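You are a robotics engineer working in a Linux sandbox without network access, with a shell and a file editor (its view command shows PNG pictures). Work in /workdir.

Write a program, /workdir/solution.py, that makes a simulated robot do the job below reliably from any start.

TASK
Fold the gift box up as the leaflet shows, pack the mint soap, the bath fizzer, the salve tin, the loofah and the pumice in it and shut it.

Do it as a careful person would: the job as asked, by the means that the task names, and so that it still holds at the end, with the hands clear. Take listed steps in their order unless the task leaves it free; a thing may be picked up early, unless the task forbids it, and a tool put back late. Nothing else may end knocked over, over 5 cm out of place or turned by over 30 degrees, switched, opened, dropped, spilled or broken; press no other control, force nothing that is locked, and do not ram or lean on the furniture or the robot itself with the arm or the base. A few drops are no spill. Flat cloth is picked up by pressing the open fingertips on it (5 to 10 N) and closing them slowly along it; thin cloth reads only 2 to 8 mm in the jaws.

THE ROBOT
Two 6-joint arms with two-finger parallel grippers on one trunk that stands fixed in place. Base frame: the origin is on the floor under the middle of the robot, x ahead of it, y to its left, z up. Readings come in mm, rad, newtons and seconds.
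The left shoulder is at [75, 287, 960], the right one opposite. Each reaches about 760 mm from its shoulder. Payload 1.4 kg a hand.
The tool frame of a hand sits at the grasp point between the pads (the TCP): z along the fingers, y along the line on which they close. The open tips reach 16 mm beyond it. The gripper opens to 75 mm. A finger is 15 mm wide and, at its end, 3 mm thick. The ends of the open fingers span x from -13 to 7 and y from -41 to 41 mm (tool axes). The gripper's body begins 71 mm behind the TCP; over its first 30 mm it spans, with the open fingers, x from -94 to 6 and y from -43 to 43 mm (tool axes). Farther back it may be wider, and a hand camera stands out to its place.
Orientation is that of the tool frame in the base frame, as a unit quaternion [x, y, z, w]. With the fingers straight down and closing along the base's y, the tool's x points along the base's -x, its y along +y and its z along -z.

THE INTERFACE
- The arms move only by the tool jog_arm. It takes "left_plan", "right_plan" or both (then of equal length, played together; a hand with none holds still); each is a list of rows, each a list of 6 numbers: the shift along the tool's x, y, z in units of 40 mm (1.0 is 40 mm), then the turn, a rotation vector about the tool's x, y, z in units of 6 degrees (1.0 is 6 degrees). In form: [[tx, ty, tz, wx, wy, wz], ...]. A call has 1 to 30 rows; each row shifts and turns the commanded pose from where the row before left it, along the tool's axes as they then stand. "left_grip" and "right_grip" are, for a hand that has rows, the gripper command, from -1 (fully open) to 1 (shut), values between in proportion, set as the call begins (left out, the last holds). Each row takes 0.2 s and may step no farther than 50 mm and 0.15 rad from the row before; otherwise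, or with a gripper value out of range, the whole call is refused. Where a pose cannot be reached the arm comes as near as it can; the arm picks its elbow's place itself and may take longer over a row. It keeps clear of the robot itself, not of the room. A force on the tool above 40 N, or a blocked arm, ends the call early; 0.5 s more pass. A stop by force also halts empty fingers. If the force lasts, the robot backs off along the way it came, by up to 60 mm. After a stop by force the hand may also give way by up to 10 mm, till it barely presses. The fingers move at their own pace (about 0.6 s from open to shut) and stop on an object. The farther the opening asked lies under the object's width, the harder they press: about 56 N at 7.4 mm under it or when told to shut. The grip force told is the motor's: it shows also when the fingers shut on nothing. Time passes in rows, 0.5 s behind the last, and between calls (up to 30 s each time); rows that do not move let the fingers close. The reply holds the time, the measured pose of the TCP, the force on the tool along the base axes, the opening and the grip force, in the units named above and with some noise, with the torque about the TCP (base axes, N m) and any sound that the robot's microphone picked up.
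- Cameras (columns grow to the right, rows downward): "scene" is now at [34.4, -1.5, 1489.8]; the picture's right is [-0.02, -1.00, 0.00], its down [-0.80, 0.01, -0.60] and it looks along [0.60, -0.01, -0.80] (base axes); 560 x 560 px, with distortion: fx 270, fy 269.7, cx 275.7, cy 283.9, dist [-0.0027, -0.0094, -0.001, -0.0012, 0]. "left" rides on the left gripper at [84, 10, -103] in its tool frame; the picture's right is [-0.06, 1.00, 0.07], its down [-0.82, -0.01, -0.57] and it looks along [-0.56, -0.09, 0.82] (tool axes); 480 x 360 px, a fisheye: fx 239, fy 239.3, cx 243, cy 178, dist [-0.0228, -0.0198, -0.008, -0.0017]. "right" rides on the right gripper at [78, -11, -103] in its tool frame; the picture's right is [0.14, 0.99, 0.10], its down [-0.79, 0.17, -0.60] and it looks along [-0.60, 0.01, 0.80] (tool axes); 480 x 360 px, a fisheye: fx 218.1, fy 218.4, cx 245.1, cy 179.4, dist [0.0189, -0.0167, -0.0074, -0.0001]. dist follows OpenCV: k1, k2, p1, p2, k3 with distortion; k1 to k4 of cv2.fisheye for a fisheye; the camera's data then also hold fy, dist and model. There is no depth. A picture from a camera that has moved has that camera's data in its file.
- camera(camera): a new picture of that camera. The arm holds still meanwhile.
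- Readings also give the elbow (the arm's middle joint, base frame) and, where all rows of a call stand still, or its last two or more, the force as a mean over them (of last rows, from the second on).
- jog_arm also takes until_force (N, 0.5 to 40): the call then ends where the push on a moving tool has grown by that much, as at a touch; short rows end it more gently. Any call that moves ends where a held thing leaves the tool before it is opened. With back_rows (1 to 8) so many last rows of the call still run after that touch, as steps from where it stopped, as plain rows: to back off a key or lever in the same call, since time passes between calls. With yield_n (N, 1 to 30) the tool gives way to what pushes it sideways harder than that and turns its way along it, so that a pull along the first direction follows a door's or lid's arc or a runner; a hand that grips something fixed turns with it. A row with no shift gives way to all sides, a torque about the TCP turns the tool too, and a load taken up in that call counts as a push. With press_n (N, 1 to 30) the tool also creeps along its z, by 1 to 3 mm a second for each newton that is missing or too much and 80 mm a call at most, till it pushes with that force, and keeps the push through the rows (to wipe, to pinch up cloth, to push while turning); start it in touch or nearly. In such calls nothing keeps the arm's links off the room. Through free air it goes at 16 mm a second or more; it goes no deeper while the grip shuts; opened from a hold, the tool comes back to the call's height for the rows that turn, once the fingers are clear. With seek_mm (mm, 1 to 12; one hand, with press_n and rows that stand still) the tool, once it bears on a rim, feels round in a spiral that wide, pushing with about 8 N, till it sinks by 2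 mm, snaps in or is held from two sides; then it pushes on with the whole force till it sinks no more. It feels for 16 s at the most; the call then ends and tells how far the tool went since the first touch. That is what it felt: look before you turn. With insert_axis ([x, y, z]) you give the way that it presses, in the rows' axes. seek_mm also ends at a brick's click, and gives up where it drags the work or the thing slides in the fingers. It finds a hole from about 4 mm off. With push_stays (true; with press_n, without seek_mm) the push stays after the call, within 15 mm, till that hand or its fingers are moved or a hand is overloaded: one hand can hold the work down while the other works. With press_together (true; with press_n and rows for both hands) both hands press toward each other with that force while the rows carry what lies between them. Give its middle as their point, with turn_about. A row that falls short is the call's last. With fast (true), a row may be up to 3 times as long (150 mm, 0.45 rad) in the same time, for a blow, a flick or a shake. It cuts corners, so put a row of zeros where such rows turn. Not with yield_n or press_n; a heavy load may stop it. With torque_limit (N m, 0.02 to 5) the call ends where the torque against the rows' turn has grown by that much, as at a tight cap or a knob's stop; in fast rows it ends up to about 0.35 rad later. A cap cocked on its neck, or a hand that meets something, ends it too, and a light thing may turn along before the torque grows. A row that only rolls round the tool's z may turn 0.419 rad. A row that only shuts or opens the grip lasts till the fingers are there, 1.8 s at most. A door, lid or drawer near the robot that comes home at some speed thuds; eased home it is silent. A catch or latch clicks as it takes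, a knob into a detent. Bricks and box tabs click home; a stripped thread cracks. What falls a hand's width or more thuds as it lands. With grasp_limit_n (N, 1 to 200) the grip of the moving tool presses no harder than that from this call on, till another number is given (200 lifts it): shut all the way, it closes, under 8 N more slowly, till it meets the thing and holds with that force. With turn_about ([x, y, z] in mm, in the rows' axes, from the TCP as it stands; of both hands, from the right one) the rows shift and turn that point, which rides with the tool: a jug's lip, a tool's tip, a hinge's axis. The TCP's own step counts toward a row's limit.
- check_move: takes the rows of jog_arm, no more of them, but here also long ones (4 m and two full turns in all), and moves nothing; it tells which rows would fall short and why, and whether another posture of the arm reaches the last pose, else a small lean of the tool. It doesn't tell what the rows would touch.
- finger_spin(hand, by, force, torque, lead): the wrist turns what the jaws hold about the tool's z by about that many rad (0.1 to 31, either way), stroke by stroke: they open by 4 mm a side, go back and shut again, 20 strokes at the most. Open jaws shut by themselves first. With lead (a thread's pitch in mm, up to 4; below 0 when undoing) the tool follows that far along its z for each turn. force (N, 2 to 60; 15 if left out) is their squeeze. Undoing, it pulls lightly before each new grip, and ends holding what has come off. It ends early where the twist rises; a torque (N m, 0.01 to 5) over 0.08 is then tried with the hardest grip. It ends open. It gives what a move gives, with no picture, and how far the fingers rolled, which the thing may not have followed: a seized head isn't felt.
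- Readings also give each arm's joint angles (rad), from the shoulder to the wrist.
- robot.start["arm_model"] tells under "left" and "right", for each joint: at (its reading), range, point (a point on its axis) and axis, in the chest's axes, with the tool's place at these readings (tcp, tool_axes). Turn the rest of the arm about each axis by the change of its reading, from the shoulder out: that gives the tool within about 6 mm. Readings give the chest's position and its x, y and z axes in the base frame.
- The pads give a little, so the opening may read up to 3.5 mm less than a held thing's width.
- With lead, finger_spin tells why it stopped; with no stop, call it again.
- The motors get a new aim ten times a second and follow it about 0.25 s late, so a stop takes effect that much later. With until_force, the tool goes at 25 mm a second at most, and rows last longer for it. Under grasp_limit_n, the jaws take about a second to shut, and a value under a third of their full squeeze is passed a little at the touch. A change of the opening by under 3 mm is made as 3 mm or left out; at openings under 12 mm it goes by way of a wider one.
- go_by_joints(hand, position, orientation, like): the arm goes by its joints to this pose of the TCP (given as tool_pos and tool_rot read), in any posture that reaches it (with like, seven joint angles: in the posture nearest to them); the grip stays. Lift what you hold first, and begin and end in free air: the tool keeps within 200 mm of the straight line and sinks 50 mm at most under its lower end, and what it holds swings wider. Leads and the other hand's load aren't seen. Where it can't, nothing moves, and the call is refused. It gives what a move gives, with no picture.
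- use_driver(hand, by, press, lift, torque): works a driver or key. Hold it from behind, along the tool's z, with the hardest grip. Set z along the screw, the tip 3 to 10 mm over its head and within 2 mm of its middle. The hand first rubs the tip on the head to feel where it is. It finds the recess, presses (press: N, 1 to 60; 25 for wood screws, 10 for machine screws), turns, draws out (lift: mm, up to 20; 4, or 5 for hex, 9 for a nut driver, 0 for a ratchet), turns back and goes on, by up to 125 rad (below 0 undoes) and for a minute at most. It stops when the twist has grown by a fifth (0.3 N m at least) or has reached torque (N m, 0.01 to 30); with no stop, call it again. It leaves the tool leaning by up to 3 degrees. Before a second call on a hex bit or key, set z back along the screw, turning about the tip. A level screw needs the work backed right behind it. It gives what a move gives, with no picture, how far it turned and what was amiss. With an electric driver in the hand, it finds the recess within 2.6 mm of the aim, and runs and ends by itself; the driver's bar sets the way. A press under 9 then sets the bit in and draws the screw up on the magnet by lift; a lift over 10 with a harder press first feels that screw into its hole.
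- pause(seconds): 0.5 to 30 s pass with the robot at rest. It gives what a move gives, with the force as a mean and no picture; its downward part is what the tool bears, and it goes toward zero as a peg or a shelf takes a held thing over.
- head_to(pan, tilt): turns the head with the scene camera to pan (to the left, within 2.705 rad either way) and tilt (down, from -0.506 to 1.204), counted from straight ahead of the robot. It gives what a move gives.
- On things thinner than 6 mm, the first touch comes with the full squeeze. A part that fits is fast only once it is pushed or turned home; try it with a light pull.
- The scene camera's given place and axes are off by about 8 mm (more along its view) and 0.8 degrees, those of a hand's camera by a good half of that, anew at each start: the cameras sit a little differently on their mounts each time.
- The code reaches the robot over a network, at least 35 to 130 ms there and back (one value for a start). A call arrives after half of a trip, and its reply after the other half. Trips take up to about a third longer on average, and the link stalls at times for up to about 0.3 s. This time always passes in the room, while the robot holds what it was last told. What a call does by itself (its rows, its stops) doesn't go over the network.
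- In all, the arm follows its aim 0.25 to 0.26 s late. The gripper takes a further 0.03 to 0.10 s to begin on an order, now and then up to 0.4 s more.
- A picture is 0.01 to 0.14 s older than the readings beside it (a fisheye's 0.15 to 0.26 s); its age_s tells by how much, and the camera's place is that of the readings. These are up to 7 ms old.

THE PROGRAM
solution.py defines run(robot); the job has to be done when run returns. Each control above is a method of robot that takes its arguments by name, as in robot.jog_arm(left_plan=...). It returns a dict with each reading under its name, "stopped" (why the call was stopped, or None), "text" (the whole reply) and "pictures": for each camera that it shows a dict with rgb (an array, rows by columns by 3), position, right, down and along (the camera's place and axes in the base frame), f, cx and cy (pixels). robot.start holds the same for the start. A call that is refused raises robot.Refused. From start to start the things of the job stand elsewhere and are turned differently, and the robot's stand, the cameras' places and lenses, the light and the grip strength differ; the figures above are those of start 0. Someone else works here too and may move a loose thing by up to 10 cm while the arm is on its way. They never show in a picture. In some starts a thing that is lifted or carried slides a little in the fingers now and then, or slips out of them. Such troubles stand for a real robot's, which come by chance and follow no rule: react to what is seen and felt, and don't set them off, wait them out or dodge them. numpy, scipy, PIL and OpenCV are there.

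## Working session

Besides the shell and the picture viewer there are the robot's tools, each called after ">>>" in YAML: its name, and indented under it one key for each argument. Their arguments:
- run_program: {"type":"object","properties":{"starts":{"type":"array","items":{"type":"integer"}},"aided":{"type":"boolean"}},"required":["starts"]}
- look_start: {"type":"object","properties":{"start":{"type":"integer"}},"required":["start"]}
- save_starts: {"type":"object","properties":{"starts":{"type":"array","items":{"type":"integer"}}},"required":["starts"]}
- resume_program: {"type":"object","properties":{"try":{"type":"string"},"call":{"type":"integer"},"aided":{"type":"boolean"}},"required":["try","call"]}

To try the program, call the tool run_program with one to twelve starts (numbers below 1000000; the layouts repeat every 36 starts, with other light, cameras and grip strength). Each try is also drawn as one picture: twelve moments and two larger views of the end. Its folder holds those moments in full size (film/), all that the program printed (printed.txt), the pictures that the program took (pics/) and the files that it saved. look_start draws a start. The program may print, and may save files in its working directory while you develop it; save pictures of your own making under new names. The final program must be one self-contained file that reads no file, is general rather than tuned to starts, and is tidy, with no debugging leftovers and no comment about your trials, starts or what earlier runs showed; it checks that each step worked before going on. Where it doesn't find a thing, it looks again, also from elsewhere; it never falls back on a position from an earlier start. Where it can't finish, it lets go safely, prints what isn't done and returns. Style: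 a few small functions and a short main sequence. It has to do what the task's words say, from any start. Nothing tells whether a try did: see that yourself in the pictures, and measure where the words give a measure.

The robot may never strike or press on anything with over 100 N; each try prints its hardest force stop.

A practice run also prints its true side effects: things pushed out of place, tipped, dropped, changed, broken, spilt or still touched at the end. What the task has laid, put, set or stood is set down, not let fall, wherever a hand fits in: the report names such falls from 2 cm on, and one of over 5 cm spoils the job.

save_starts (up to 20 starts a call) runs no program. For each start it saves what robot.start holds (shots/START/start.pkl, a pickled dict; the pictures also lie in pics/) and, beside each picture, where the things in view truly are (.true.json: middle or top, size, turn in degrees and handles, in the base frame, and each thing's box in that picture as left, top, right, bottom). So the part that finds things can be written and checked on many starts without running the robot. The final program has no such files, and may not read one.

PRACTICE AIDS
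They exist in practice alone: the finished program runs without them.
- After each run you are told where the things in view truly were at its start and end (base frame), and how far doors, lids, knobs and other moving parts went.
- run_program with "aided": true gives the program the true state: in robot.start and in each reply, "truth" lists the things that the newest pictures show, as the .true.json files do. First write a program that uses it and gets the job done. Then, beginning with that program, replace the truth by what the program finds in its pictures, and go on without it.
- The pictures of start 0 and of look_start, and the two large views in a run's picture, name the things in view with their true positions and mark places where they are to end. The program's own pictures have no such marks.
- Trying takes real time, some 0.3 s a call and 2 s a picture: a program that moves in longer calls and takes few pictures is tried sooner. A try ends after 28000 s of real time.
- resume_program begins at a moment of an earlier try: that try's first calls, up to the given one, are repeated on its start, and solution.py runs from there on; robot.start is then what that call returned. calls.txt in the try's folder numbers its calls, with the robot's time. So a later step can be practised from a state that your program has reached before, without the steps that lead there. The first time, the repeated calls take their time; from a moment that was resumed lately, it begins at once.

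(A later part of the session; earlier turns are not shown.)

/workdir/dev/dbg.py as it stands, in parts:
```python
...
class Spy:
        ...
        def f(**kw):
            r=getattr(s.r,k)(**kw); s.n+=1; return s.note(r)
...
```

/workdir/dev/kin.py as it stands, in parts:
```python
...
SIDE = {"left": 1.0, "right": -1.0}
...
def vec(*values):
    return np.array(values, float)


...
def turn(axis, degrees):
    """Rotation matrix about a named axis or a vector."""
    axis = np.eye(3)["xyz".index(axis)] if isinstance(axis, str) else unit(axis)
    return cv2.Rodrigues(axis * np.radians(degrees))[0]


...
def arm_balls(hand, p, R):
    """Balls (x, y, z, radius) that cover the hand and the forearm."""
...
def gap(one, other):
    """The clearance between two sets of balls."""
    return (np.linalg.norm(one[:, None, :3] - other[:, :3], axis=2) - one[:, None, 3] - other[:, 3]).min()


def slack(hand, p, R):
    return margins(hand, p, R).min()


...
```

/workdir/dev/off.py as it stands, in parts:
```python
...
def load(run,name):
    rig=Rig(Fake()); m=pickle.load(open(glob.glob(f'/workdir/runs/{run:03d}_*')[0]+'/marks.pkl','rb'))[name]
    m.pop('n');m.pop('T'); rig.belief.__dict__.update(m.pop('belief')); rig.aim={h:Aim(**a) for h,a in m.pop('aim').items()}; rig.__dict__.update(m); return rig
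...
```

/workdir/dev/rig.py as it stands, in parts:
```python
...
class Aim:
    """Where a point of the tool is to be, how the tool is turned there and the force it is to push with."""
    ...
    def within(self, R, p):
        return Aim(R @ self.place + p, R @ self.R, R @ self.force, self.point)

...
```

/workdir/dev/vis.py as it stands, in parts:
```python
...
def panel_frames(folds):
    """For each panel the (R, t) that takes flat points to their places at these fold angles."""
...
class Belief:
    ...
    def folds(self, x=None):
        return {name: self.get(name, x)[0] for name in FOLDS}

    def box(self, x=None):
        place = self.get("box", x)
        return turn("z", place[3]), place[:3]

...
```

```bash
cd /workdir && cat dev/vis.py dev/dbg.py dev/mk.py
```

```text
CARD = 3.0
GLARE = 0.4
PLAY = [0.15, 0.12, 0.12, 0.3, 0.3, 0.3]


def mirrored(half):
    return list(half) + [(u, -v) for u, v in reversed(half)]


def box_panels():
    """name: (parent, a point of the hinge, its axis, outline), all on the flat blank.

    The box's frame has its origin on the table under the middle of the floor,
    u from the front wall to the lid, v to the left and w up.
    """
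    panels = {
        "floor": (None, None, None, mirrored([(-76.5, 96.5), (76.5, 96.5)])),
        "front": ("floor", (-76.5, 0), (0, 1), mirrored([(-126, 98), (-76.5, 98)])),
        "top": ("front", (-126, 0), (0, 1), mirrored([(-132.5, 94.5), (-126, 94.5)])),
        "inner": ("top", (-132.5, 0), (0, 1), mirrored(
            [(-178.6, 35), (-181.8, 37), (-181.8, 69), (-178.6, 71), (-178.6, 91), (-132.5, 94.5)])),
        "back": ("floor", (76.5, 0), (0, -1), mirrored([(76.5, 97), (126, 97)])),
        "lid": ("back", (126, 0), (0, -1), mirrored([(126, 91.5), (268.5, 91.5)])),
        "flap": ("lid", (268.5, 0), (0, -1), mirrored([(268.5, 87), (309, 75)])),
    }
    for name, s in SIDE.items():
        def on_side(points):
            return [(u, s * v) for u, v in points][::int(s)]
        panels[name + " side"] = ("floor", (0, 96.5 * s), (s, 0), on_side(
            [(-73.2, 96.5), (-73.2, 146), (73.2, 146), (73.2, 96.5)]))
        panels[name + " front ear"] = (name + " side", (-73.2, 0), (0, 1), on_side(
            [(-132, 100), (-132, 134), (-114, 144.3), (-73.2, 144.3), (-73.2, 100)]))
        panels[name + " back ear"] = (name + " side", (73.2, 0), (0, -1), on_side(
            [(73.2, 99.5), (73.2, 144), (110, 144), (128.2, 133), (128.2, 99.5)]))
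        panels[name + " wing"] = ("lid", (0, 91.5 * s), (s, 0), on_side(
            [(131, 91.5), (134, 102), (142, 112), (156, 123), (177, 132.3), (246, 132.3), (262, 91.5)]))
    return panels


PANELS = box_panels()
FOLDS = list(PANELS)[1:]


def panel_frames(folds):
    """For each panel the (R, t) that takes flat points to their places at these fold angles."""
    frames = {"floor": (np.eye(3), np.zeros(3))}
    for name, (parent, point, axis, _) in PANELS.items():
        if parent:
            R, t = frames[parent]
            hinge, own = vec(*point, CARD / 2), turn(vec(*axis, 0), folds.get(name, 0.0))
            frames[name] = (R @ own, R @ (hinge - own @ hinge) + t)
    return frames


def rim_samples(spacing=7.0):
    """Points along the panels' outlines: panel index, place and direction."""
    samples = []
    for index, (_, _, _, outline) in enumerate(PANELS.values()):
        for a, b in zip(outline, outline[1:] + outline[:1]):
            a, b = vec(*a, 0), vec(*b, 0)
            count = int(np.linalg.norm(b - a) / spacing)
            for k in range(count):
                samples.append((index, a + (b - a) * (k + 0.5) / count, unit(b - a)))
    return [np.array(column) for column in zip(*samples)]


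RIM_PANEL, RIM_POINT, RIM_ALONG = rim_samples()


class View:
    """One picture with its lens; mount is the camera's given place on its hand, or else in the base frame."""

    def __init__(self, name, picture, tool=None):
        self.name, self.lens = name, picture
        self.rgb = picture["rgb"].astype(np.float32)
        R = Rot.from_matrix(np.array([picture[k] for k in ("right", "down", "along")]).T).as_matrix()
        self.mount = (R, vec(*picture["position"]))
        if tool:
            self.mount = (tool[1].T @ R, tool[1].T @ (self.mount[1] - tool[0]))
            self.joints = joints_for(name, *tool)

    def pixels(self, X):
        """Pixels of points that are given in the camera's axes."""
        lens, d = self.lens, self.lens["dist"]
        if lens["model"] == "fisheye":
            radius = np.hypot(X[..., 0], X[..., 1]) + 1e-9
            angle = np.arctan2(radius, X[..., 2])
            t = np.minimum(angle, 1.25) ** 2
            scale = angle * (1 + t * (d[0] + t * (d[1] + t * (d[2] + t * d[3])))) / radius
            x, y = X[..., 0] * scale, X[..., 1] * scale
        else:
            depth = np.maximum(X[..., 2], 1.0)
            a, b = X[..., 0] / depth, X[..., 1] / depth
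            r = np.minimum(a * a + b * b, 3.0)
            scale = 1 + r * (d[0] + r * (d[1] + r * d[4]))
            x = a * scale + 2 * d[2] * a * b + d[3] * (r + 2 * a * a)
            y = b * scale + d[2] * (r + 2 * b * b) + 2 * d[3] * a * b
        return np.stack([lens["f"] * x + lens["cx"], lens["fy"] * y + lens["cy"]], -1)


def sample(image, pixels):
    flat = pixels.reshape(len(pixels), -1, 2).astype(np.float32)
    values = cv2.remap(image, flat[..., 0], flat[..., 1], cv2.INTER_LINEAR)
    return values.reshape(pixels.shape[:-1] + image.shape[2:])


def placed(folds, panel, points):
    frames = list(panel_frames(folds).values())
    R, t = np.array([f[0] for f in frames]), np.array([f[1] for f in frames])
    return np.einsum("nij,nj->ni", R[panel], points) + t[panel]


def silhouette(view, R, t, folds):
    """The rim points on the box's outline in a picture, where R and t take box points to the camera."""
    height, width = view.rgb.shape[:2]
    mask = np.zeros((2 * height, 2 * width), np.uint8)
    for (_, _, _, outline), (Rp, tp) in zip(PANELS.values(), panel_frames(folds).values()):
        ring = np.array([np.linspace(vec(*a, CARD / 2), vec(*b, CARD / 2), 8)
                         for a, b in zip(outline, outline[1:] + outline[:1])]).reshape(-1, 3)
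        cv2.fillPoly(mask, [np.round(2 * view.pixels((ring @ Rp.T + tp) @ R.T + t)).astype(np.int32)], 255)

    def shown(points):
        return view.pixels(placed(folds, RIM_PANEL, points) @ R.T + t)

    low, high = shown(RIM_POINT), shown(RIM_POINT + vec(0, 0, CARD))
    along = shown(RIM_POINT + RIM_ALONG) - low
    length = np.linalg.norm(along, axis=1, keepdims=True) + 1e-9
    normal = along[:, ::-1] * vec(1, -1) / length
    middle, steps = (low + high) / 2, vec(1.5, 3, 5)[:, None]
    ahead, behind = (sample(mask, 2 * (middle[:, None] + s * steps * normal[:, None])) > 127 for s in (1, -1))
    normal *= np.where(ahead.all(1), -1, 1)[:, None]
    keep = (ahead.all(1) & ~behind.any(1)) | (behind.all(1) & ~ahead.any(1))
    keep &= (length[:, 0] > 0.12) & (middle > 4).all(1) & (middle < vec(width - 5, height - 5)).all(1)
    points = RIM_POINT + vec(0, 0, CARD) * (((high - low) * normal).sum(1) > 0)[:, None]
    return RIM_PANEL[keep], points[keep], normal[keep]


def edge_offsets(view, pixels, normal, reach):
    """How far along each normal the card's edge lies in the picture, and how clear it is."""
    steps = np.arange(-reach - 3, reach + 3.01, 0.5)
    across = normal[:, ::-1] * vec(1, -1)
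    line = pixels[:, None] + steps[:, None] * normal[:, None]
    colours = np.mean([sample(view.rgb, line + k * across[:, None]) for k in (-1.5, -0.5, 0.5, 1.5)], 0)
    pink = colours[..., 2] - 0.4 * colours[..., 1]
    total = np.cumsum(pink, 1)
    step = (2 * total[:, 5:-7] - total[:, 2:-10] - total[:, 9:-3] + pink[:, 6:-6]) / 3
    red = colours[..., 0]
    level = np.percentile(red[:, :4], 75)
    lit = (red[:, :-12] > 0.4 * level) & (red[:, 12:] > 0.22 * level) & (red[:, 6:-6] > 0.2 * level)
    score = step / (colours[:, :-12, 2] + 25) * lit
    best = np.argmax(score * (1 - 0.4 * (steps[6:-6] / reach) ** 2), 1)
    inner = np.clip(best, 1, score.shape[1] - 2)
    a, b, c = (step[np.arange(len(best)), inner + k] for k in (-1, 0, 1))
    fraction = np.clip(0.5 * (a - c) / np.minimum(a - 2 * b + c, -1e-6), -1, 1)
    clear = np.clip((score[np.arange(len(best)), inner] - 0.02) / 0.04, 0, 1) * (best == inner)
    return steps[6:-6][inner] + 0.5 * fraction, clear, lit[:, lit.shape[1] // 2]


def fit_outline(view, model, start, reaches):
    """Fit model(z) -> (R, t, folds) to the box's outline, where z is standard normal beforehand.

    Gives z, what the picture tells about it (an information matrix) and the share of the outline that was met.
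    """
    z = start.copy()
    for reach in reaches:
        panel, points, normal = silhouette(view, *model(z))
        if len(points) < 12:
            return z, None, 0.0

        def shown(values):
            R, t, folds = model(values)
            return view.pixels(placed(folds, panel, points) @ R.T + t) + GLARE * normal

        pixels = shown(z)
        offsets, clear, lit = edge_offsets(view, pixels, normal, reach)
        J = np.array([((shown(z + d) - pixels) * normal).sum(1) / 0.01 for d in 0.01 * np.eye(len(z))]).T
        change = np.zeros(len(z))
        for scale in reach * vec(1.5, 0.9, 0.6, 0.45, 0.3, 0.3):
            weight = clear / (1 + ((offsets - J @ change) / scale) ** 2) ** 2 / (0.3 * reach) ** 2
            information = J.T @ (J * weight[:, None])
            change = np.linalg.solve(information + np.eye(len(z)), J.T @ (weight * offsets) - z)
        z = z + change
    met = (clear > 0.3) & (np.abs(offsets - J @ change) < 1.2)
    view.debug = (pixels, normal, offsets, clear, panel, points)
    return z, information, met.sum() / max(lit.sum(), 0.6 * len(met), 12)


def nudged(R, t, x):
    """A frame shifted by x[:3] (mm) and turned by x[3:6] (degrees) in its own axes."""
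    return R @ Rot.from_rotvec(np.radians(x[3:6])).as_matrix(), t + R @ x[:3]


def fingertip(view, guess):
    """The pixel of the point of the dark finger near a guess, or None against a dark ground."""
    grid = np.stack(np.meshgrid(np.arange(-26, 26, 0.25), np.arange(-26, 30, 0.25)), -1) + guess
    red = sample(view.rgb[..., 0], grid)
    bright, dark = np.percentile(red[:100], 30), np.percentile(red, 4)
    if bright < 2.5 * dark + 20:
        return None
    _, labels, stats, _ = cv2.connectedComponentsWithStats((red < (bright + dark) / 2).astype(np.uint8))
    finger = 1 + np.argmax(stats[1:, 4])
    top = stats[finger, 1]
    if top == 0 or top + stats[finger, 3] < len(red):
        return None
    columns = np.nonzero(labels[top:top + 8] == finger)[1]
    return vec(grid[0, columns, 0].mean(), grid[top, 0, 1])


class Belief:
    """A Kalman filter over the box's place and folds and the errors of the arms and cameras."""

    def __init__(self):
        spreads = {"box": [15, 15, 8, 3], "scene mount": [5, 5, 12, 0.7, 0.7, 0.7]}
        for hand in SIDE:
            spreads[hand + " joints"] = [1, 1, 1, 2.2, 2.2, 3.2]
            spreads[hand + " play"] = PLAY
            spreads[hand + " foot"] = [6, 6, 2]
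            spreads[hand + " mount"] = [2.6, 2.6, 7, 0.4, 0.4, 0.4]
        spreads.update({name: [0.0] for name in FOLDS})
        ends = np.cumsum([len(s) for s in spreads.values()])
        self.at = {name: np.arange(end - len(s), end) for (name, s), end in zip(spreads.items(), ends)}
        self.mean = np.zeros(ends[-1])
        self.cov = np.diag(np.concatenate(list(spreads.values())) ** 2.0)

    def get(self, name, x=None):
        return (self.mean if x is None else x)[self.at[name]]

    def reset(self, name, value, spread):
        at = self.at[name]
        self.mean[at], self.cov[at], self.cov[:, at] = value, 0, 0
        self.cov[at, at] = np.square(spread)

    def loosen(self, name, spread):
        self.cov[self.at[name], self.at[name]] += np.square(spread)

    def folds(self, x=None):
        return {name: self.get(name, x)[0] for name in FOLDS}

    def box(self, x=None):
        place = self.get("box", x)
        return turn("z", place[3]), place[:3]

    def joint_error(self, hand, x=None):
        return np.radians(self.get(hand + " joints", x) + self.get(hand + " play", x))

    def tool(self, hand, q, x=None):
        """Where the tool truly is at these joint readings."""
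        p, R = pose_for(hand, q + self.joint_error(hand, x))
        return p + self.get(hand + " foot", x), R

    def camera(self, view, x=None):
        """Where the camera truly was for a picture."""
        R, p = nudged(*view.mount, self.get(view.name + " mount", x))
        if view.name not in SIDE:
            return R, p
        tool_p, tool_R = self.tool(view.name, view.joints, x)
        return tool_R @ R, tool_p + tool_R @ p

    def observe(self, predict, seen, noise):
        """Take in a measurement that predict(x) foretells, unless it is far off."""
        expected = predict(self.mean)
        H = np.array([(predict(self.mean + d) - expected) / 1e-3 for d in 1e-3 * np.eye(len(self.mean))]).T
        inverse = np.linalg.inv(H @ self.cov @ H.T + noise ** 2 * np.eye(len(H)))
        if (seen - expected) @ inverse @ (seen - expected) > 25:
            return False
        gain = self.cov @ H.T @ inverse
        self.mean, self.cov = self.mean + gain @ (seen - expected), self.cov - gain @ H @ self.cov
        return True

    def see_fingers(self, view, opening):
        """Place the hand's camera by the two fingertips in its picture."""
        tips = np.array([[6.0, s * (opening / 2 + 1.6), 16.0] for s in (-1, 1)])

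        def predict(x):
            R, p = nudged(*view.mount, self.get(view.name + " mount", x))
            return view.pixels((tips - p) @ R).ravel()

        found = [fingertip(view, guess) for guess in predict(self.mean).reshape(2, 2)]
        return all(tip is not None for tip in found) and self.observe(predict, np.ravel(found), 0.8)

    def see_box(self, view, enough=0.5):
        """Match the box to a picture; tells the share of its outline that was met."""
        used = np.concatenate([at for name, at in self.at.items()
                               if name == "box" or name in FOLDS or name.startswith(view.name)])
        sizes, axes = np.linalg.eigh(self.cov[np.ix_(used, used)])
        basis = self.cov[:, used] @ axes[:, sizes > 1e-5] / np.sqrt(sizes[sizes > 1e-5])

        def model(z):
            x = self.mean + basis @ z
            (camera_R, camera_p), (box_R, box_p) = self.camera(view, x), self.box(x)
            return camera_R.T @ box_R, camera_R.T @ (box_p - camera_p), self.folds(x)

        count = basis.shape[1]
        starts = [np.zeros(count)] * 2 + list(np.random.default_rng(0).normal(size=(8, count)))
        best = (None, None, 0.0)
        for k, start in enumerate(starts):
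            fit = fit_outline(view, model, start, (20, 13, 8, 5, 3, 3) if k else (8, 5, 3, 3))
            best = fit if fit[2] > best[2] + 0.01 else best
            if best[2] > 0.95 - 0.03 * k:
                break
        z, information, share = best
        if share >= enough:
            gained = np.eye(count) - np.linalg.inv(information + np.eye(count))
            self.mean, self.cov = self.mean + basis @ z, self.cov - basis @ gained @ basis.T
        return share


import pickle, copy, base64, time
np.set_printoptions(precision=1,suppress=True,linewidth=200)
SHORT={'front wall':'front','wall top':'top','inner wall':'inner','back wall':'back','lid flap':'flap','left lid wing':'left wing','right lid wing':'right wing'}
ABBR=lambda k:''.join(w[0] for w in k.split()) if ' ' in k else k
class Spy:
    def __init__(s,robot): s.r=robot; s.Refused=robot.Refused; s.T={}; s.cur={}; s.n=0; s.snd=[]; s.start=s.note(robot.start)
    def note(s,r):
        s.cur={t['name']:t for t in r.get('truth',[])}; s.T.update(s.cur)
        for k,v in r.items():
            if 'out of reach' in k or (k=='stopped' and v): say('  !!',s.n,k,v)
            if 'sound' in k or 'hear' in k: say('  ~~',s.n,k,v)
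        return r
    def __getattr__(s,k):
        def f(**kw):
            r=getattr(s.r,k)(**kw); s.n+=1; return s.note(r)
        return f
LOG=[]; DES=[15]; LAST={}
def say(*a):
    with open('log.txt','a') as f: print(*a,file=f)
def tfolds(T):
    return {SHORT.get(k[9:],k[9:]):t['now'] for k,t in T.items() if 'now' in t}
def tbox(rig):
    b=rig.robot.cur.get('gift box')
    if not b: return ''
    R,p=rig.belief.box(); d=np.round(R.T@(vec(*b['centre'])-p-vec(0,0,1.5))).astype(int)
    return f"{d} {((b['yaw']+90-rig.belief.get('box')[3]+180)%360-180) if 'yaw' in b else 99:.1f}"+(f" tilt{b['tilt']}" if b.get('tilt') else '')
def newbox(rig):
    t=tbox(rig); o=LAST.get('box'); LAST['box']=t or o; return '' if t==o else t
def sh(rig,h=None,tag=''):
    R,p=rig.belief.box(); o=[]
    for h in ([h] if h else SIDE):
        o+=[h[0],np.round(R.T@(rig.aim[h].place-p)).astype(int),np.round(rig.where(h)).astype(int),'F',np.round(R.T@rig.reading[h+'_ft_force']).astype(int),f'w{rig.opening(h):.0f}','L',np.round(np.degrees(np.arcsin((R.T@rig.belief.tool(h,rig.joints(h))[1])[:2,2]))).astype(int)]
    o+=[f'DESYNC{h[0]}{d:.0f}' for h in SIDE for d in [np.linalg.norm(rig.felt_command(h)[0]-rig.command[h][0])] if d>DES[0]]
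    g=gap(*[arm_balls(h,*rig.read_pose(h)) for h in SIDE]); o+=[f'gap{g:.0f}'] if g<25 else []
    say(rig.robot.n,tag,*o,'|',newbox(rig),' '.join(f'{ABBR(k)}={v:.1f}' if abs(v)<10 else f'{ABBR(k)}={v:.0f}' for k,v in sorted(tfolds(rig.robot.cur).items()) if abs(v-LAST.get(k,0))>.7)); LAST.update({k:v for k,v in tfolds(rig.robot.cur).items() if abs(v-LAST.get(k,0))>.7})
_see=Belief.see_box; _pic=Rig.picture; _move=Rig.move
RIG=[]; VERB=[1]
def picture(rig,cam):
    v=_pic(rig,cam); LOG.append(dict(n=rig.robot.n,name=cam,pic=v.lens,tool=rig.read_pose(cam) if cam in SIDE else None,before=(rig.belief.mean.copy(),rig.belief.cov.copy()),truth=dict(rig.robot.cur),q={h:rig.joints(h) for h in SIDE},w={h:rig.opening(h) for h in SIDE})); return v
def see_box(b,view,*a,**k):
    LOG[-1]['before']=(b.mean.copy(),b.cov.copy()); t=time.process_time()
    r=_see(b,view,*a,**k); LOG[-1]['after']=b.mean.copy(); tf=tfolds(RIG[0].robot.cur)
    say(RIG[0].robot.n,'see',view.name,f'#{len(LOG)-1} {r:.2f} {time.process_time()-t:.1f}s',b.get('box'),'err',tbox(RIG[0]),' '.join(f"{ABBR(k)}={v:.0f}"+(f"/{tf[k]:.0f}" if k in tf else '') for k,v in b.folds().items() if abs(v)>1 or abs(tf.get(k,0))>2))
    return r
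def move(rig,paths,*a,**k):
    r=_move(rig,paths,*a,**k)
    if VERB[0]: sh(rig,list(paths)[0] if len(paths)==1 else None)
    return r
Belief.see_box=see_box; Rig.picture=picture; Rig.move=move
MARKS={}
def mark(rig,name):
    rig.reading=rig.robot.pause(seconds=0.5)
    MARKS[name]=copy.deepcopy(dict({k:v for k,v in rig.__dict__.items() if k not in('robot','reading','belief','aim')},n=rig.robot.n,T=rig.robot.T,belief=rig.belief.__dict__,aim={h:a.__dict__ for h,a in rig.aim.items()}))
    say('== mark',name,rig.robot.n,f"t={rig.reading['time_s']:.0f}")
def begin(robot):
    rig=Rig(Spy(robot)); RIG[:]=[rig]
    if RESUME:
        m=pickle.loads(base64.b64decode(RESUME)); rig.robot.n=m.pop('n'); rig.robot.T=m.pop('T'); rig.belief.__dict__.update(m.pop('belief')); rig.aim={h:Aim(**a) for h,a in m.pop('aim').items()}; rig.__dict__.update(m)
    return rig
def run(robot):
    rig=begin(robot)
    try: main(rig)
    finally:
        pickle.dump(LOG,open('log.pkl','wb')); pickle.dump(MARKS,open('marks.pkl','wb'))
def cheat(rig,off=(1.5,-2.3,-0.55)):
    b=rig.robot.cur['gift box']; x=rig.belief.get('box'); R,p=rig.belief.box()
    c=vec(*b['centre'])-R@vec(off[0],off[1],0)
    rig.belief.mean[rig.belief.at['box']]=[c[0],c[1],x[2],b['yaw']+90-off[2]]
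def wait(rig,s,h=None):
    rig.reading=rig.robot.pause(seconds=s); sh(rig,h,f'wait{s}')
import sys,pickle,base64,glob,os
exp=sys.argv[1]; res='None'; st='None'
if len(sys.argv)>2:
    run=glob.glob(f'/workdir/runs/{int(sys.argv[2].split("_")[0]):03d}_start{sys.argv[2].split("_")[1] if "_" in sys.argv[2] else "*"}')[0]; m=pickle.load(open(run+'/marks.pkl','rb'))[sys.argv[3]]
    res=repr(base64.b64encode(pickle.dumps(m))); st=repr(sys.argv[3]); print(os.path.basename(run),'call',m['n'])
parts=[p for p in ('kin','vis','find','rig','job','dbg','ex') if os.path.exists(f'/workdir/dev/{p}.py')]
open('/workdir/solution.py','w').write(''.join(open(f'/workdir/dev/{p}.py').read() for p in parts)+f'RESUME={res}\nSTAGE={st}\n'+open(f'/workdir/dev/{exp}.py').read())
```

```bash
cd /workdir && cat dev/ex.py dev/e9.py dev/e8.py dev/e4.py; cat dev/F dev/L
```

```text
O=hand_turn
def sync(rig,cam='scene'):
    v=rig.picture(cam); cheat(rig)
    for k,a in tfolds(rig.robot.T).items(): rig.belief.reset(k,a,0)
def crease(rig,hand,name,hinge,out,width,flip=1,press=24,lean=53,first=18):
    out=vec(*out,0); axis=np.cross(out,(0,0,1))
    R0=np.array([np.cross(flip*out,(0,0,-1)),flip*out,(0,0,-1)]).T
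    def at(tilt,opening=OPEN,force=0,lift=0,share=0):
        p=vec(0,-flip*(opening/2+3),16); d=vec(0,flip*share,0); R=turn(axis,tilt)@R0
        return Aim(foot+(0,0,lift)+R@d,R,(0,0,-force),p+d)
    for k in range(5):
        th=sum(tfolds(rig.robot.T)[n] for n in name.split('+')); say('stroke',k,th)
        if th>78: break
        foot=vec(*hinge,CARD)+out*(width+5-OPEN-3 if th<25 else -6)
        rig.go(hand,at(-2.3,lift=90),grip=OPEN); sync(rig,hand)
        if th<25:
            rig.go(hand,at(-2.3,lift=6)); rig.settle(hand,1.5)
            rig.go(hand,at(-2.3),at(-2.3,force=press,share=12 if th<6 else 0),speed=60)
            rig.go(hand,at(-2.3,70,press,share=12 if th<6 else 0),grip=58 if th<6 else 0,grasp_limit_n=17 if th<6 else 10)
            tilt=first if th<6 else 40
            rig.go(hand,at(tilt,66 if th<6 else 56,press))
            rig.go(hand,at(tilt,OPEN,5),at(tilt),at(0,lift=30),grip=OPEN)
        else:
            rig.go(hand,at(0,lift=30),grip=60)
            rig.go(hand,at(-15,60,lift=22))
            rig.go(hand,at(-25,30,lift=17),at(-25,3,lift=3),at(-25,3,3,lift=3),grip=0,grasp_limit_n=30)
            if not lean: rig.grip(hand,0,30); rig.go(hand,at(0,3,lift=3)); return
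            rig.go(hand,at(0,3,5),at(lean,3,6))
            wait(rig,3,hand)
            rig.go(hand,at(0,3,3),at(0,3))
            rig.go(hand,at(0,3,lift=1),grip=30)
            rig.go(hand,at(0,3,lift=70))
def drag(rig,hand,x,y,heading,press=12):
    A=lambda w,F=0:Aim((0,0,w),O(0,8),(0,0,-F))
    rig.go(hand,A(80),grip=OPEN); rig.go(hand,A(3),A(3,press))
    to=(turn('z',heading),vec(x,y,rig.belief.get('box')[2]))
    rig.go(hand,A(3,press),frame=to,speed=60)
    rig.take_over(hand) if 0 else None
    rig.go(hand,A(3),A(90),frame=to); sync(rig,hand); say(rig.belief.get('box'))

def leant(rig,hand,aims): return aims
def hold(rig,hand,u,v,press=16,R=None):
    s=SIDE[hand]; R=O(-10*s,10,-35*s) if R is None else R
    rig.go(hand,*leant(rig,hand,[Aim((u,v,100),R),Aim((u,v,20),R),Aim((u,v,3),R),Aim((u,v,3),R,(0,0,-press))]),grip=0)
def ease(rig,hand):
    a=rig.aim[hand]; rig.go(hand,Aim(a.place,a.R),Aim(a.place+(0,0,100),a.R),frame=BASE)
def away(rig,hand):
    s=SIDE[hand]; rig.go(hand,*leant(rig,hand,[Aim((0,200*s,120),O(0,5,-20*s))]))
def ear(rig,hand,s,e,now=0,top=165):
    yaw=0 if e>0 else 30*s if now<25 else -120*s
    if e<0 and now<25: top=100
    def P(a,lift=0):
        c,n=np.cos(np.radians(a)),np.sin(np.radians(a)); r=np.interp(a,(45,120),(43,38))
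        b=np.radians(max(a,0)); push=vec(-e*np.sin(b),-s*np.cos(b),0)
        return Aim((e*(73.2+r*c),s*(100-r*n),np.interp(a,(45,100),(15,36))+lift),turn(np.cross(push,(0,0,1)),np.interp(a,(45,130),(22,5)))@O(yaw))
    rig.go(hand,P(now-30,65),P(now-30),grip=0); rig.go(hand,*[P(a) for a in np.linspace(now-10,top-10,6)],speed=80); wait(rig,3,hand)
    rig.go(hand,P(top*.66),P(top*.36),P(top*.36,60),speed=80)
def wall(s,u,a,lift=0,F=(0,0,0),r=11,ahead=8):
    T=turn('x',s*(a-90)); return Aim(vec(u,s*96.5,1.5+lift)+T@vec(0,0,r),T@O(0,ahead),F)
def vise(rig,hand,u,a=80):
    s=SIDE[hand]
    rig.go(hand,wall(s,u,a,r=90),wall(s,u,a),grip=36); rig.grip(hand,0)
def pitched(aim,u,deg,lift=0):
    T=turn('y',deg); p=vec(u,0,0); return aim.within(T,p-T@p+(0,0,lift))
def flatten(rig,hand,s,forces=(8,15,25),secs=10):
    def P(a,F=0,r=38,lift=0):
        c,n=np.cos(np.radians(a)),np.sin(np.radians(a)); push=vec(0,-s*n,c)
        return Aim(vec(0,s*(96.5+r*c),1.5+r*n+lift)-4*push,O(0,8,-s*np.interp(a,(60,170),(30,10))),F*push)
    rig.go(hand,P(50,lift=70),P(50),grip=0); rig.go(hand,P(80,1),P(105,2),P(130,4),P(150,6),speed=80)
    for F in (15,20,24,24,27,27):
        rig.go(hand,P(155,F)); u,v,w=rig.where(hand); a=np.degrees(np.arctan2(w-1.5,s*v-96.5)+4/np.hypot(w-1.5,s*v-96.5)); say('   est',a)
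        if a>150: break
    rig.go(hand,P(152,10))
    wait(rig,secs,hand)
    rig.go(hand,P(150,4),P(125,2),P(100,1),P(75),P(50),P(50,lift=70),speed=60)
def nudge(rig,hand,s):
    P=lambda v,w,F=0:Aim((0,s*v,w),O(0,8,-s*20),(0,-s*F,0))
    rig.go(hand,P(125,90),P(125,38),P(97,38,1.5),P(125,38),P(125,90),speed=80)
def main(rig):
    DES[0]=60
    if STAGE=='lears':
        VERB[0]=0; hold(rig,'left',0,10,18); VERB[0]=1; sync(rig,'left')
        flatten(rig,'right',-1)
        ear(rig,'right',-1,1,-40); ear(rig,'right',-1,-1,-40); ear(rig,'right',-1,-1,45); nudge(rig,'right',-1)
        VERB[0]=0; away(rig,'right'); ease(rig,'left'); VERB[0]=1
        mark(rig,'ears')
    h='left'; G=lambda r=10:wall(1,-35,90,ahead=-18,r=r)
    rig.go(h,G(90),grip=30); sync(rig,h); rig.go(h,G()); rig.grip(h,0)
    rig.go(h,pitched(G(),-76.5,-24,4),pitched(G(),-76.5,-48,8)); wait(rig,4,h); rig.go(h,pitched(G(),-76.5,-24,4),G()); rig.grip(h,30); rig.go(h,G(90))
    sync(rig,h); VERB[0]=0; away(rig,h); hold(rig,"right",25,-10,18,O(30,15,33)); VERB[0]=1
    mark(rig,'hold')
def main(rig):
    h='left'; V=45; DES[0]=70
    L=lambda u,w,l,o=OPEN,F=0,D=0,a=8:Aim((u,V,w),O(-90,a,l),(F,0,-D),(0,-o/2,16))
    U=lambda u,w,l,o=0,F=0,D=0,a=8:Aim((u,V,w),O(-90,a,l),(F,0,-D),(0,o/2+2,16))
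    if STAGE in('hold',):
        rig.go(h,L(-150,110,0).within(np.eye(3),vec(0,140,0)),L(-181,110,0),L(-181,14,2),grip=OPEN)
        rig.go(h,*[L(u,w,l,F=f) for u,w,l,f in ((-168,22,10,2),(-148,42,20,3),(-118,56,22,3))],speed=80)
        rig.go(h,L(-98,65,15,50,2),L(-80,68,12,50,2.5),grip=50); wait(rig,3,h)
        rig.go(h,L(-135,52,15,50),L(-160,75,5,50),L(-160,115,0,50))
        rig.go(h,U(-155,115,0),U(-155,62,0),grip=0)
        mark(rig,'up')
    if STAGE in('hold','up'):
        rig.go(h,U(-135,68,10,0,1),speed=80)
        rig.go(h,U(-105,83,18,42,2),U(-75,88,25,42,3),U(-55,82,30,42,6,3),U(-42,68,30,42,3,6),U(-40,53,20,42,0,7),speed=80,grip=42)
        mark(rig,'over')
    if STAGE in('hold','up','over'):
        rig.go(h,L(-82,30,8,42,0,8),L(-81,18,3,42,0,6),speed=80)
        rig.grip(h,27); rig.go(h,L(-80,8,0,27,1,6))
        mark(rig,'deep')
    if STAGE!='pinched':
        rig.go(h,Aim((-72,V,8),O(-90,8,1)))
        rig.grip(h,0); sh(rig,h)
        VERB[0]=0; rig.go('right',Aim((25,-10,3),O(30,15,33)),Aim((25,-50,90),O(30,15,33))); away(rig,'right'); VERB[0]=1
        mark(rig,'pinched')
    rig.grip(h,0,9); rig.picture('right'); sh(rig,h)
    P=lambda a,D,w=53:Aim((-73.2,V-94*np.cos(np.radians(a))-87*np.sin(np.radians(a)),w),O(-90,-a,0),(0,0,-D),(-94,0,-71))
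    rig.go(h,Aim((-73.2,V,11),O(-90,0,0),(0,0,-8)),Aim((-73.2,V,11),O(-90,-21,0),(0,0,-8)))
    for a,D in ((23,10),(24,18),(25,26),(26,33)): rig.go(h,P(a,D)); say('   tip',rig.where(h,TIP))
    wait(rig,2,h); rig.picture('right')
    rig.go(h,P(22,0,56)); rig.grip(h,30); sh(rig,h)
    rig.go(h,L(-73.2,120,0,0)); wait(rig,1,h)
    mark(rig,'roll')
O=hand_turn
PARK={'left':Aim((250,560,940),DOWN),'right':Aim((280,-480,940),DOWN)}
def calibrate(rig):
    VERB[0]=0
    b=rig.robot.T['gift box']; rig.belief.reset('box',[*b['centre'][:2],741,b['yaw']+90],[10,10,8,2])
    rig.move({h:[PARK[h]] for h in SIDE},frame=BASE)
    rig.robot.head_to(pan=0.2,tilt=1.1); rig.look('scene')
    for h,s in SIDE.items():
        for (u,v,w),yaw,fw,sd in [((-10,0,130),-20,0,0),((0,40,70),-80,10,0),((0,70,60),0,5,-30)]:
            rig.go(h,Aim((u,s*v,w),O(s*yaw,fw,s*sd))); rig.look(h)
        rig.go(h,Aim((0,s*200,120),O(0,5,-20*s)))
    for k in rig.belief.at:
        if k not in FOLDS and 'play' not in k: say(k,rig.belief.get(k),np.sqrt(np.diag(rig.belief.cov))[rig.belief.at[k]])
    VERB[0]=1
def main(rig):
    calibrate(rig)
    RR=O(10,10,35)
    rig.go('right',Aim((0,-20,25),RR),grip=0); rig.go('right',Aim((0,-20,3),RR),Aim((0,-20,2),RR,(0,0,-12)),speed=50)
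    mark(rig,'held')
    RL=O(0,0,-20); pt=(0,37.5,16)
    A=lambda u,v,w,F=(0,0,0):Aim((u,v,w),RL,F,pt)
    for u in (0,0,-100,-100):
        rig.go('left',A(u,156,15)); 
        if u==0: rig.look('left')
        rig.go('left',A(u,156,0),A(u,156,0,(0,0,-4)),speed=30)
        rig.go('left',A(u,145,0,(0,-5,-3)),speed=30)
        rig.go('left',A(u,145,3,(0,-5,1)))
        rig.go('left',A(u,145,6,(0,-5,1)))
        rig.go('left',A(u,145,10,(0,-5,1)))
        rig.go('left',A(u,170,20))
#!/usr/bin/env python3
import cv2,glob,sys,os
sys.path.insert(0,'/workdir/dev')
from mont import mont
run=sorted(glob.glob('/workdir/runs/*'))[-1] if sys.argv[1]=='-' else glob.glob(f'/workdir/runs/*{sys.argv[1]}*')[-1]
f=sorted(glob.glob(run+'/film/*')); ix=[int(a) for a in sys.argv[2:]]
print([os.path.basename(x)[:-4] for x in f])
im=[cv2.imread(f[i]) for i in ix]; h,w=im[0].shape[:2]
mont([i[int(h*.17):int(h*.62),int(w*.28):int(w*.68)] for i in im],min(3,len(ix)),'/tmp/a.png',1.8,[os.path.basename(f[i]) for i in ix])
#!/bin/bash
cat $(ls -d /workdir/runs/* | tail -1)/log.txt | sed 's/  */ /g; s/\[ /[/g; s/ \]/]/g'
```

```bash
cd /workdir && ls runs/055_start27 runs/055_start27/film shots/27 shots/27/pics; cat runs/055_start27/printed.txt | tail -5; python3 -c "
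import json
t=json.load(open('shots/27/pics/000_scene.true.json'))
for x in t: print(x)
"; ls runs/*.png runs/055* | head
```

```text
runs/055_start27:
calls.txt
film
film.png
log.pkl
log.txt
marks.pkl
pics
printed.txt
solution.py

runs/055_start27/film:
00_354s.png
01_354s.png
02_354s.png
03_374s.png
04_374s.png
05_374s.png
06_374s.png
07_374s.png
08_374s.png
09_390s.png
10_390s.png
11_390s.png

shots/27:
pics
start.pkl

shots/27/pics:
000_left.json
000_left.png
000_left.true.json
000_right.json
000_right.png
000_right.true.json
000_scene.json
000_scene.png
000_scene.true.json
time_s
things
runs/055_start27:
calls.txt
film
film.png
log.pkl
log.txt
marks.pkl
pics
printed.txt
solution.pyls: cannot access 'runs/*.png': No such file or directory
```

View /workdir/runs/055_start27/film.png

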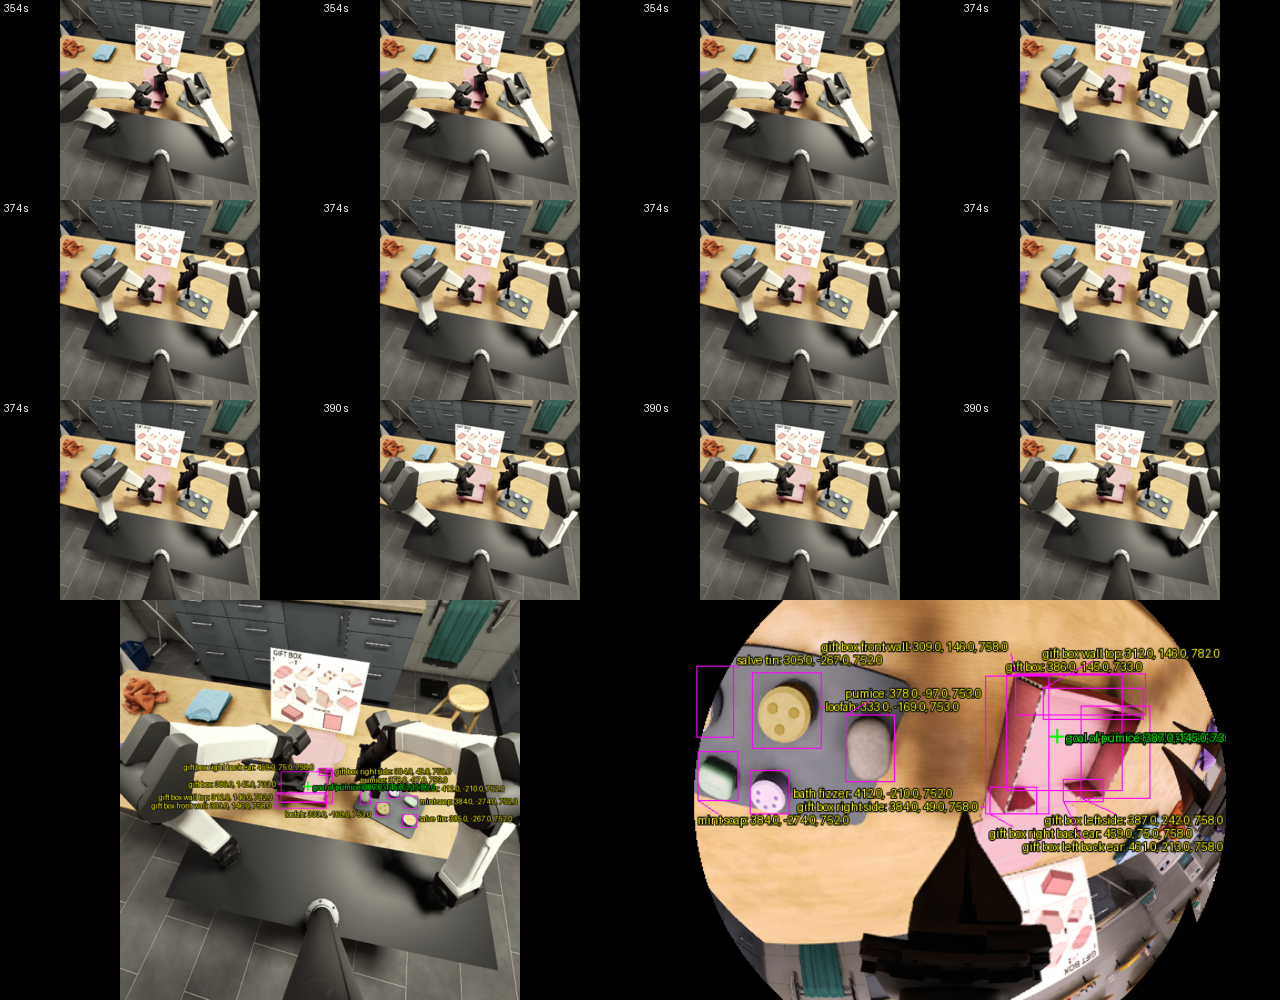

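```bash
cd /workdir && python3 -c "
import json
t=json.load(open('shots/27/pics/000_scene.true.json'))
for x in t['things']: print(x)
"
```

```text
{'name': 'gift box', 'centre': [368.0, 120.0, 733.0], 'size': [193.0, 153.0, 3.0], 'yaw': -84.0, 'tilt': 0, 'foot_top_z': [732.0, 735.0], 'box': [183, 239, 258, 301]}
{'name': 'mint soap', 'centre': [384.0, -274.0, 752.0], 'size': [53.0, 35.0, 22.0], 'yaw': 57.0, 'tilt': 0, 'foot_top_z': [741.0, 763.0], 'box': [343, 235, 361, 250]}
{'name': 'gift box inside', 'top': [370.0, 121.0, 735.0], 'size': [166.0, 116.0], 'yaw': -84.0}
{'name': 'bath fizzer', 'centre': [412.0, -210.0, 752.0], 'size': [41.0, 41.0, 21.0], 'yaw': -143.0, 'tilt': 0, 'foot_top_z': [741.0, 763.0], 'box': [321, 230, 336, 244]}
{'name': 'salve tin', 'centre': [305.0, -267.0, 752.0], 'size': [46.0, 46.0, 21.0], 'yaw': -82.0, 'tilt': 0, 'foot_top_z': [741.0, 762.0], 'box': [348, 258, 365, 275]}
{'name': 'loofah', 'centre': [333.0, -169.0, 753.0], 'corners': [[307.0, -162.0, 761.0], [310.0, -183.0, 761.0], [358.0, -176.0, 761.0], [355.0, -155.0, 761.0]], 'top_z': 764.0, 'box': [311, 254, 329, 272]}
{'name': 'pumice', 'centre': [378.0, -97.0, 753.0], 'size': [62.0, 42.0, 24.0], 'yaw': 0.0, 'tilt': 0, 'foot_top_z': [741.0, 765.0], 'box': [285, 242, 300, 262]}
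{'name': 'gift box front wall', 'centre': [267.0, 110.0, 733.0], 'moves': 'turns', 'axis': [-0.11, 0.99, 0.0], 'pivot': [292.0, 112.0, 733.0], 'now': -0.0, 'shut_open': [90.0, 0.0], 'box': [189, 285, 262, 320]}
{'name': 'gift box wall top', 'centre': [240.0, 107.0, 733.0], 'moves': 'turns', 'axis': [-0.11, 0.99, 0.0], 'pivot': [243.0, 107.0, 733.0], 'now': -0.0, 'shut_open': [90.0, 0.0], 'box': [192, 301, 261, 321]}
{'name': 'gift box inner wall', 'centre': [212.0, 104.0, 733.0], 'handles': [[196.0, 102.0, 733.0]], 'moves': 'turns', 'axis': [-0.11, 0.99, 0.0], 'pivot': [236.0, 106.0, 733.0], 'now': -0.0, 'shut_open': [90.0, 0.0], 'box': [193, 304, 264, 333]}
{'name': 'treats board', 'centre': [362.0, -198.0, 736.0], 'size': [175.0, 243.0, 9.0], 'yaw': 159.0, 'tilt': 0, 'foot_top_z': [732.0, 741.0], 'box': [282, 223, 371, 290]}
{'name': 'gift box right front ear', 'centre': [279.0, -11.0, 733.0], 'handles': [[256.0, -9.0, 733.0]], 'moves': 'turns', 'axis': [-0.11, 0.99, 0.0], 'pivot': [308.0, -8.0, 733.0], 'now': -0.0, 'shut_open': [90.0, 0.0], 'box': [258, 280, 276, 303]}
{'name': 'gift box right side', 'centre': [381.0, 0.0, 733.0], 'moves': 'turns', 'axis': [-0.99, -0.11, 0.0], 'pivot': [378.0, 24.0, 733.0], 'now': 0.0, 'shut_open': [90.0, 0.0], 'box': [246, 236, 274, 284]}
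{'name': 'gift box left front ear', 'centre': [253.0, 230.0, 733.0], 'handles': [[232.0, 218.0, 733.0]], 'moves': 'turns', 'axis': [-0.11, 0.99, 0.0], 'pivot': [282.0, 234.0, 733.0], 'now': -0.0, 'shut_open': [90.0, 0.0], 'box': [171, 301, 190, 326]}
{'name': 'gift box left side', 'centre': [355.0, 241.0, 733.0], 'moves': 'turns', 'axis': [0.99, 0.11, 0.0], 'pivot': [358.0, 216.0, 733.0], 'now': 0.0, 'shut_open': [90.0, 0.0], 'box': [166, 255, 189, 306]}
{'name': 'gift box back wall', 'centre': [469.0, 131.0, 733.0], 'moves': 'turns', 'axis': [0.11, -0.99, 0.0], 'pivot': [444.0, 128.0, 733.0], 'now': -0.0, 'shut_open': [90.0, 0.0], 'box': [198, 228, 233, 250]}
```

```bash
cd /workdir
cat dev/off.py; cat > dev/feas.py <<'E'
import sys; sys.path.insert(0,'/workdir/dev')
for p in ('kin','vis','rig'): exec(open(f'/workdir/dev/{p}.py').read())
np.set_printoptions(precision=0,suppress=True,linewidth=200)
O=hand_turn
def on(panel,aim,**folds): return aim.within(*panel_frames({k.replace('_',' '):v for k,v in folds.items()})[panel])
def pose(aim,box):
    a=aim.within(turn('z',box[2]),vec(box[0],box[1],738)); return a.place-a.R@a.point,a.R
def sl(hand,aims,box): return min(slack(hand,*pose(a,box)) for a in aims)
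def gp(hand,aims,holder,box):
    other='left' if hand=='right' else 'right'; hb=arm_balls(other,*pose(holder,box))
    return min(gap(arm_balls(hand,*pose(a,box)),hb) for a in aims)
def table(f,xs=(300,340,380),ys=(100,150,200),hs=(-15,0,15,30)):
    for h in hs: print('h',h,' | '.join(' '.join(f'{f((x,y,h)):4.0f}' for y in ys) for x in xs))
E
cat > /tmp/t.py <<'E'
exec(open('/workdir/dev/feas.py').read())
def wing(s,b,l,a,lean=24):
    n='left wing' if s>0 else 'right wing'
    return on(n,Aim((238,s*122,1.5),turn('y',90)@O(-90*s,lean),point=(0,0,0)),**{'back':b,'lid':l,n:a})
for hand,s in SIDE.items():
  for l in (0,20):
    print(hand,l); table(lambda B:sl(hand,[wing(s,90,l,a) for a in range(0,161,20)],B))
flap=lambda b,f,y:on('flap',Aim((300,40,1.5),turn('y',90)@O(y,0),point=(0,0,0)),back=b,flap=f)
for y in (-90,90):
  print('flap',y); table(lambda B:sl('left',[flap(90-80*t,150*t,y) for t in np.linspace(0,1,6)],B))
E
python3 /tmp/t.py
```

```text
import sys,pickle,json,glob,copy; sys.path.insert(0,'/workdir/dev')
for _f in ('kin','vis','rig'): exec(open(f'/workdir/dev/{_f}.py').read())
np.set_printoptions(precision=1,suppress=True,linewidth=200)
O=hand_turn
class Fake:
    def __init__(s):
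        s.start=pickle.load(open('/workdir/shots/27/start.pkl','rb'))
def load(run,name):
    rig=Rig(Fake()); m=pickle.load(open(glob.glob(f'/workdir/runs/{run:03d}_*')[0]+'/marks.pkl','rb'))[name]
    m.pop('n');m.pop('T'); rig.belief.__dict__.update(m.pop('belief')); rig.aim={h:Aim(**a) for h,a in m.pop('aim').items()}; rig.__dict__.update(m); return rig
def pts(hand,p,R):
    q=joints_for(hand,p,R); s=SIDE[hand]; sw=turn('z',-s*np.degrees(q[0])); b=vec(60,300*s,960)
    e=vec(20+264*np.sin(q[1]),0,264*np.cos(q[1])); f=q[1]+q[2]-FOREARM_BEND
    j4=e+FOREARM*vec(np.sin(f),0,np.cos(f))
    return dict(q=np.degrees(q),elbow=b+sw@e,j4=b+sw@j4,j5=p-R@vec(44,0,166.3))
def desc(R):
    z=R[:,2]; return f'z{np.round(z,2)} x{np.round(R[:,0],2)}'
left 0
h -15   24   16    7 |   20   16    8 |   13   11    8
h 0   18   27   18 |   22   26   19 |   19   22   18
h 15    3   12   23 |    7   15   24 |    9   17   24
h 30  -12   -3    8 |   -9   -0    9 |   -6    2   10
left 20
h -15    5    5   -0 |   22   12    1 |   21   12    3
h 0  -16  -16  -16 |   13   24   17 |   18   27   18
h 15  -29  -29  -29 |   -8   -2   -2 |   -3    7   18
h 30  -36  -29  -29 |  -30  -23  -23 |  -24  -15   -4
right 0
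h -15  -20  -32  -50 |  -18  -40  -58 |  -33  -50  -68
h 0   -8  -32  -51 |  -23  -40  -60 |  -33  -50  -69
h 15   -7  -31  -51 |  -22  -40  -60 |  -34  -51  -71
h 30  -15  -34  -54 |  -25  -44  -64 |  -37  -55  -75
right 20
h -15  -39  -42  -45 |  -34  -37  -42 |  -29  -33  -48
h 0  -20  -23  -26 |  -14  -18  -25 |   -9  -13  -32
h 15    1   -3   -6 |    7    2  -17 |   11    7  -25
h 30   21   17   14 |   26   22    4 |   31   25  -19
flap -90
h -15   11   13   13 |    6   10   12 |   -1    4    7
h 0   12   14   13 |    7   10   12 |    1    5    8
h 15   13   14   14 |    9   11   13 |    3    6    8
h 30   14   15   16 |   11   12   13 |    6    8   10
flap 90
h -15   13   14   13 |    9   11   11 |    2    5    6
h 0    8   10    9 |   10   13   13 |    7    9    9
h 15   -6    3    4 |   -4    5   12 |   -2    5   12
h 30  -21  -10   -1 |  -18   -9    0 |  -17   -8   -0
```

```bash
cd /workdir && cat > /tmp/t.py <<'E'
exec(open('/workdir/dev/feas.py').read())
def wing(s,b,l,a,lean=22):
    n='left wing' if s>0 else 'right wing'
    return on(n,Aim((238,s*122,1.5),turn('y',90)@O(-90*s,lean),point=(0,0,0)),**{'back':b,'lid':l,n:a})
for hand,s,l0,l1 in (('left',1,0,0),('left',1,10,-10),('right',-1,10,25),('right',-1,10,35)):
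    print(hand,l0,l1); table(lambda B:sl(hand,[wing(s,95,l0+(l1-l0)*min(1,a/120),a) for a in range(0,161,20)],B),hs=(0,10,20,30))
for hand,s in SIDE.items():
  for b,ln in ((33,0),(33,15),(55,10),(55,25)):
    print('hook',hand,b,ln); table(lambda B:sl(hand,[Aim((76.5+178*np.cos(np.radians(b)),s*122,178*np.sin(np.radians(b))-20),turn('y',-ln)@O(-90*s,22),point=(0,s*37,16))],B),hs=(0,15,30))
E
python3 /tmp/t.py
```

```text
left 0 0
h 0   17   22   19 |   20   29   20 |   23   29   21
h 10    6   16   22 |   10   18   28 |   13   21   29
h 20   -5    5   16 |   -1    8   18 |    2   10   19
h 30  -17   -7    5 |  -13   -4    7 |   -9   -1    8
left 10 -10
h 0   18   23   17 |   16   20   19 |   11   17   20
h 10   12   20   23 |   14   18   22 |   10   15   19
h 20    3   12   20 |    6   14   20 |    8   13   16
h 30   -6    3   13 |   -4    4   13 |   -2    6   14
right 10 25
h 0  -33  -33  -33 |  -20  -24  -27 |  -14  -18  -22
h 10  -20  -20  -20 |   -4   -8  -12 |    2   -2   -6
h 20   -8   -8   -8 |   12    7    4 |   17   13    9
h 30    4    4    4 |   26   22   16 |   31   17  -19
right 10 35
h 0  -44  -44  -44 |  -28  -32  -35 |  -20  -25  -29
h 10  -30  -30  -30 |   -8  -13  -17 |   -0   -5  -10
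h 20  -20  -20  -20 |   10    6    2 |   17   12    8
h 30   -7   -7   -7 |   26   22   16 |   31   17  -19
hook left 33 0
h 0   35   28   21 |   27   24   21 |   13   12    7
h 15   45   37   29 |   40   37   31 |   33   30   25
h 30   55   47   38 |   51   47   40 |   47   43   38
hook left 33 15
h 0   36   28   20 |   35   28   21 |   34   28   22
h 15   46   38   30 |   46   38   31 |   46   39   32
h 30   41   42   39 |   50   49   41 |   57   50   43
hook left 55 10
h 0   37   28   19 |   36   28   20 |   35   28   21
h 15   49   39   30 |   48   40   31 |   48   40   33
h 30   42   43   41 |   51   52   43 |   57   53   45
hook left 55 25
h 0   37   28   19 |   36   28   20 |   35   28   21
h 15   37   37   30 |   46   40   31 |   48   40   33
h 30   28   28   30 |   36   36   38 |   45   45   45
hook right 33 0
h 0   31   14  -20 |    2  -23  -35 |  -28  -39  -51
h 15  -24  -36  -51 |  -40  -52  -67 |  -57  -70  -85
h 30  -49  -65  -82 |  -67  -82  -99 |  -85 -100 -118
hook right 33 15
h 0   58   46   31 |   44   31    9 |   25    4  -24
h 15   34   15  -21 |   10  -21  -35 |  -25  -37  -51
h 30  -17  -31  -47 |  -32  -46  -62 |  -49  -62  -78
hook right 55 10
h 0   50   46   33 |   44   34   15 |   30   13  -21
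h 15   37   22  -17 |   19  -17  -30 |  -20  -31  -45
h 30    3  -25  -41 |  -26  -40  -55 |  -42  -55  -71
hook right 55 25
h 0   63   67   55 |   60   58   44 |   57   46   30
h 15   50   53   38 |   47   40   22 |   38   23  -16
h 30   37   32    7 |   32   11  -23 |    7  -23  -37
```

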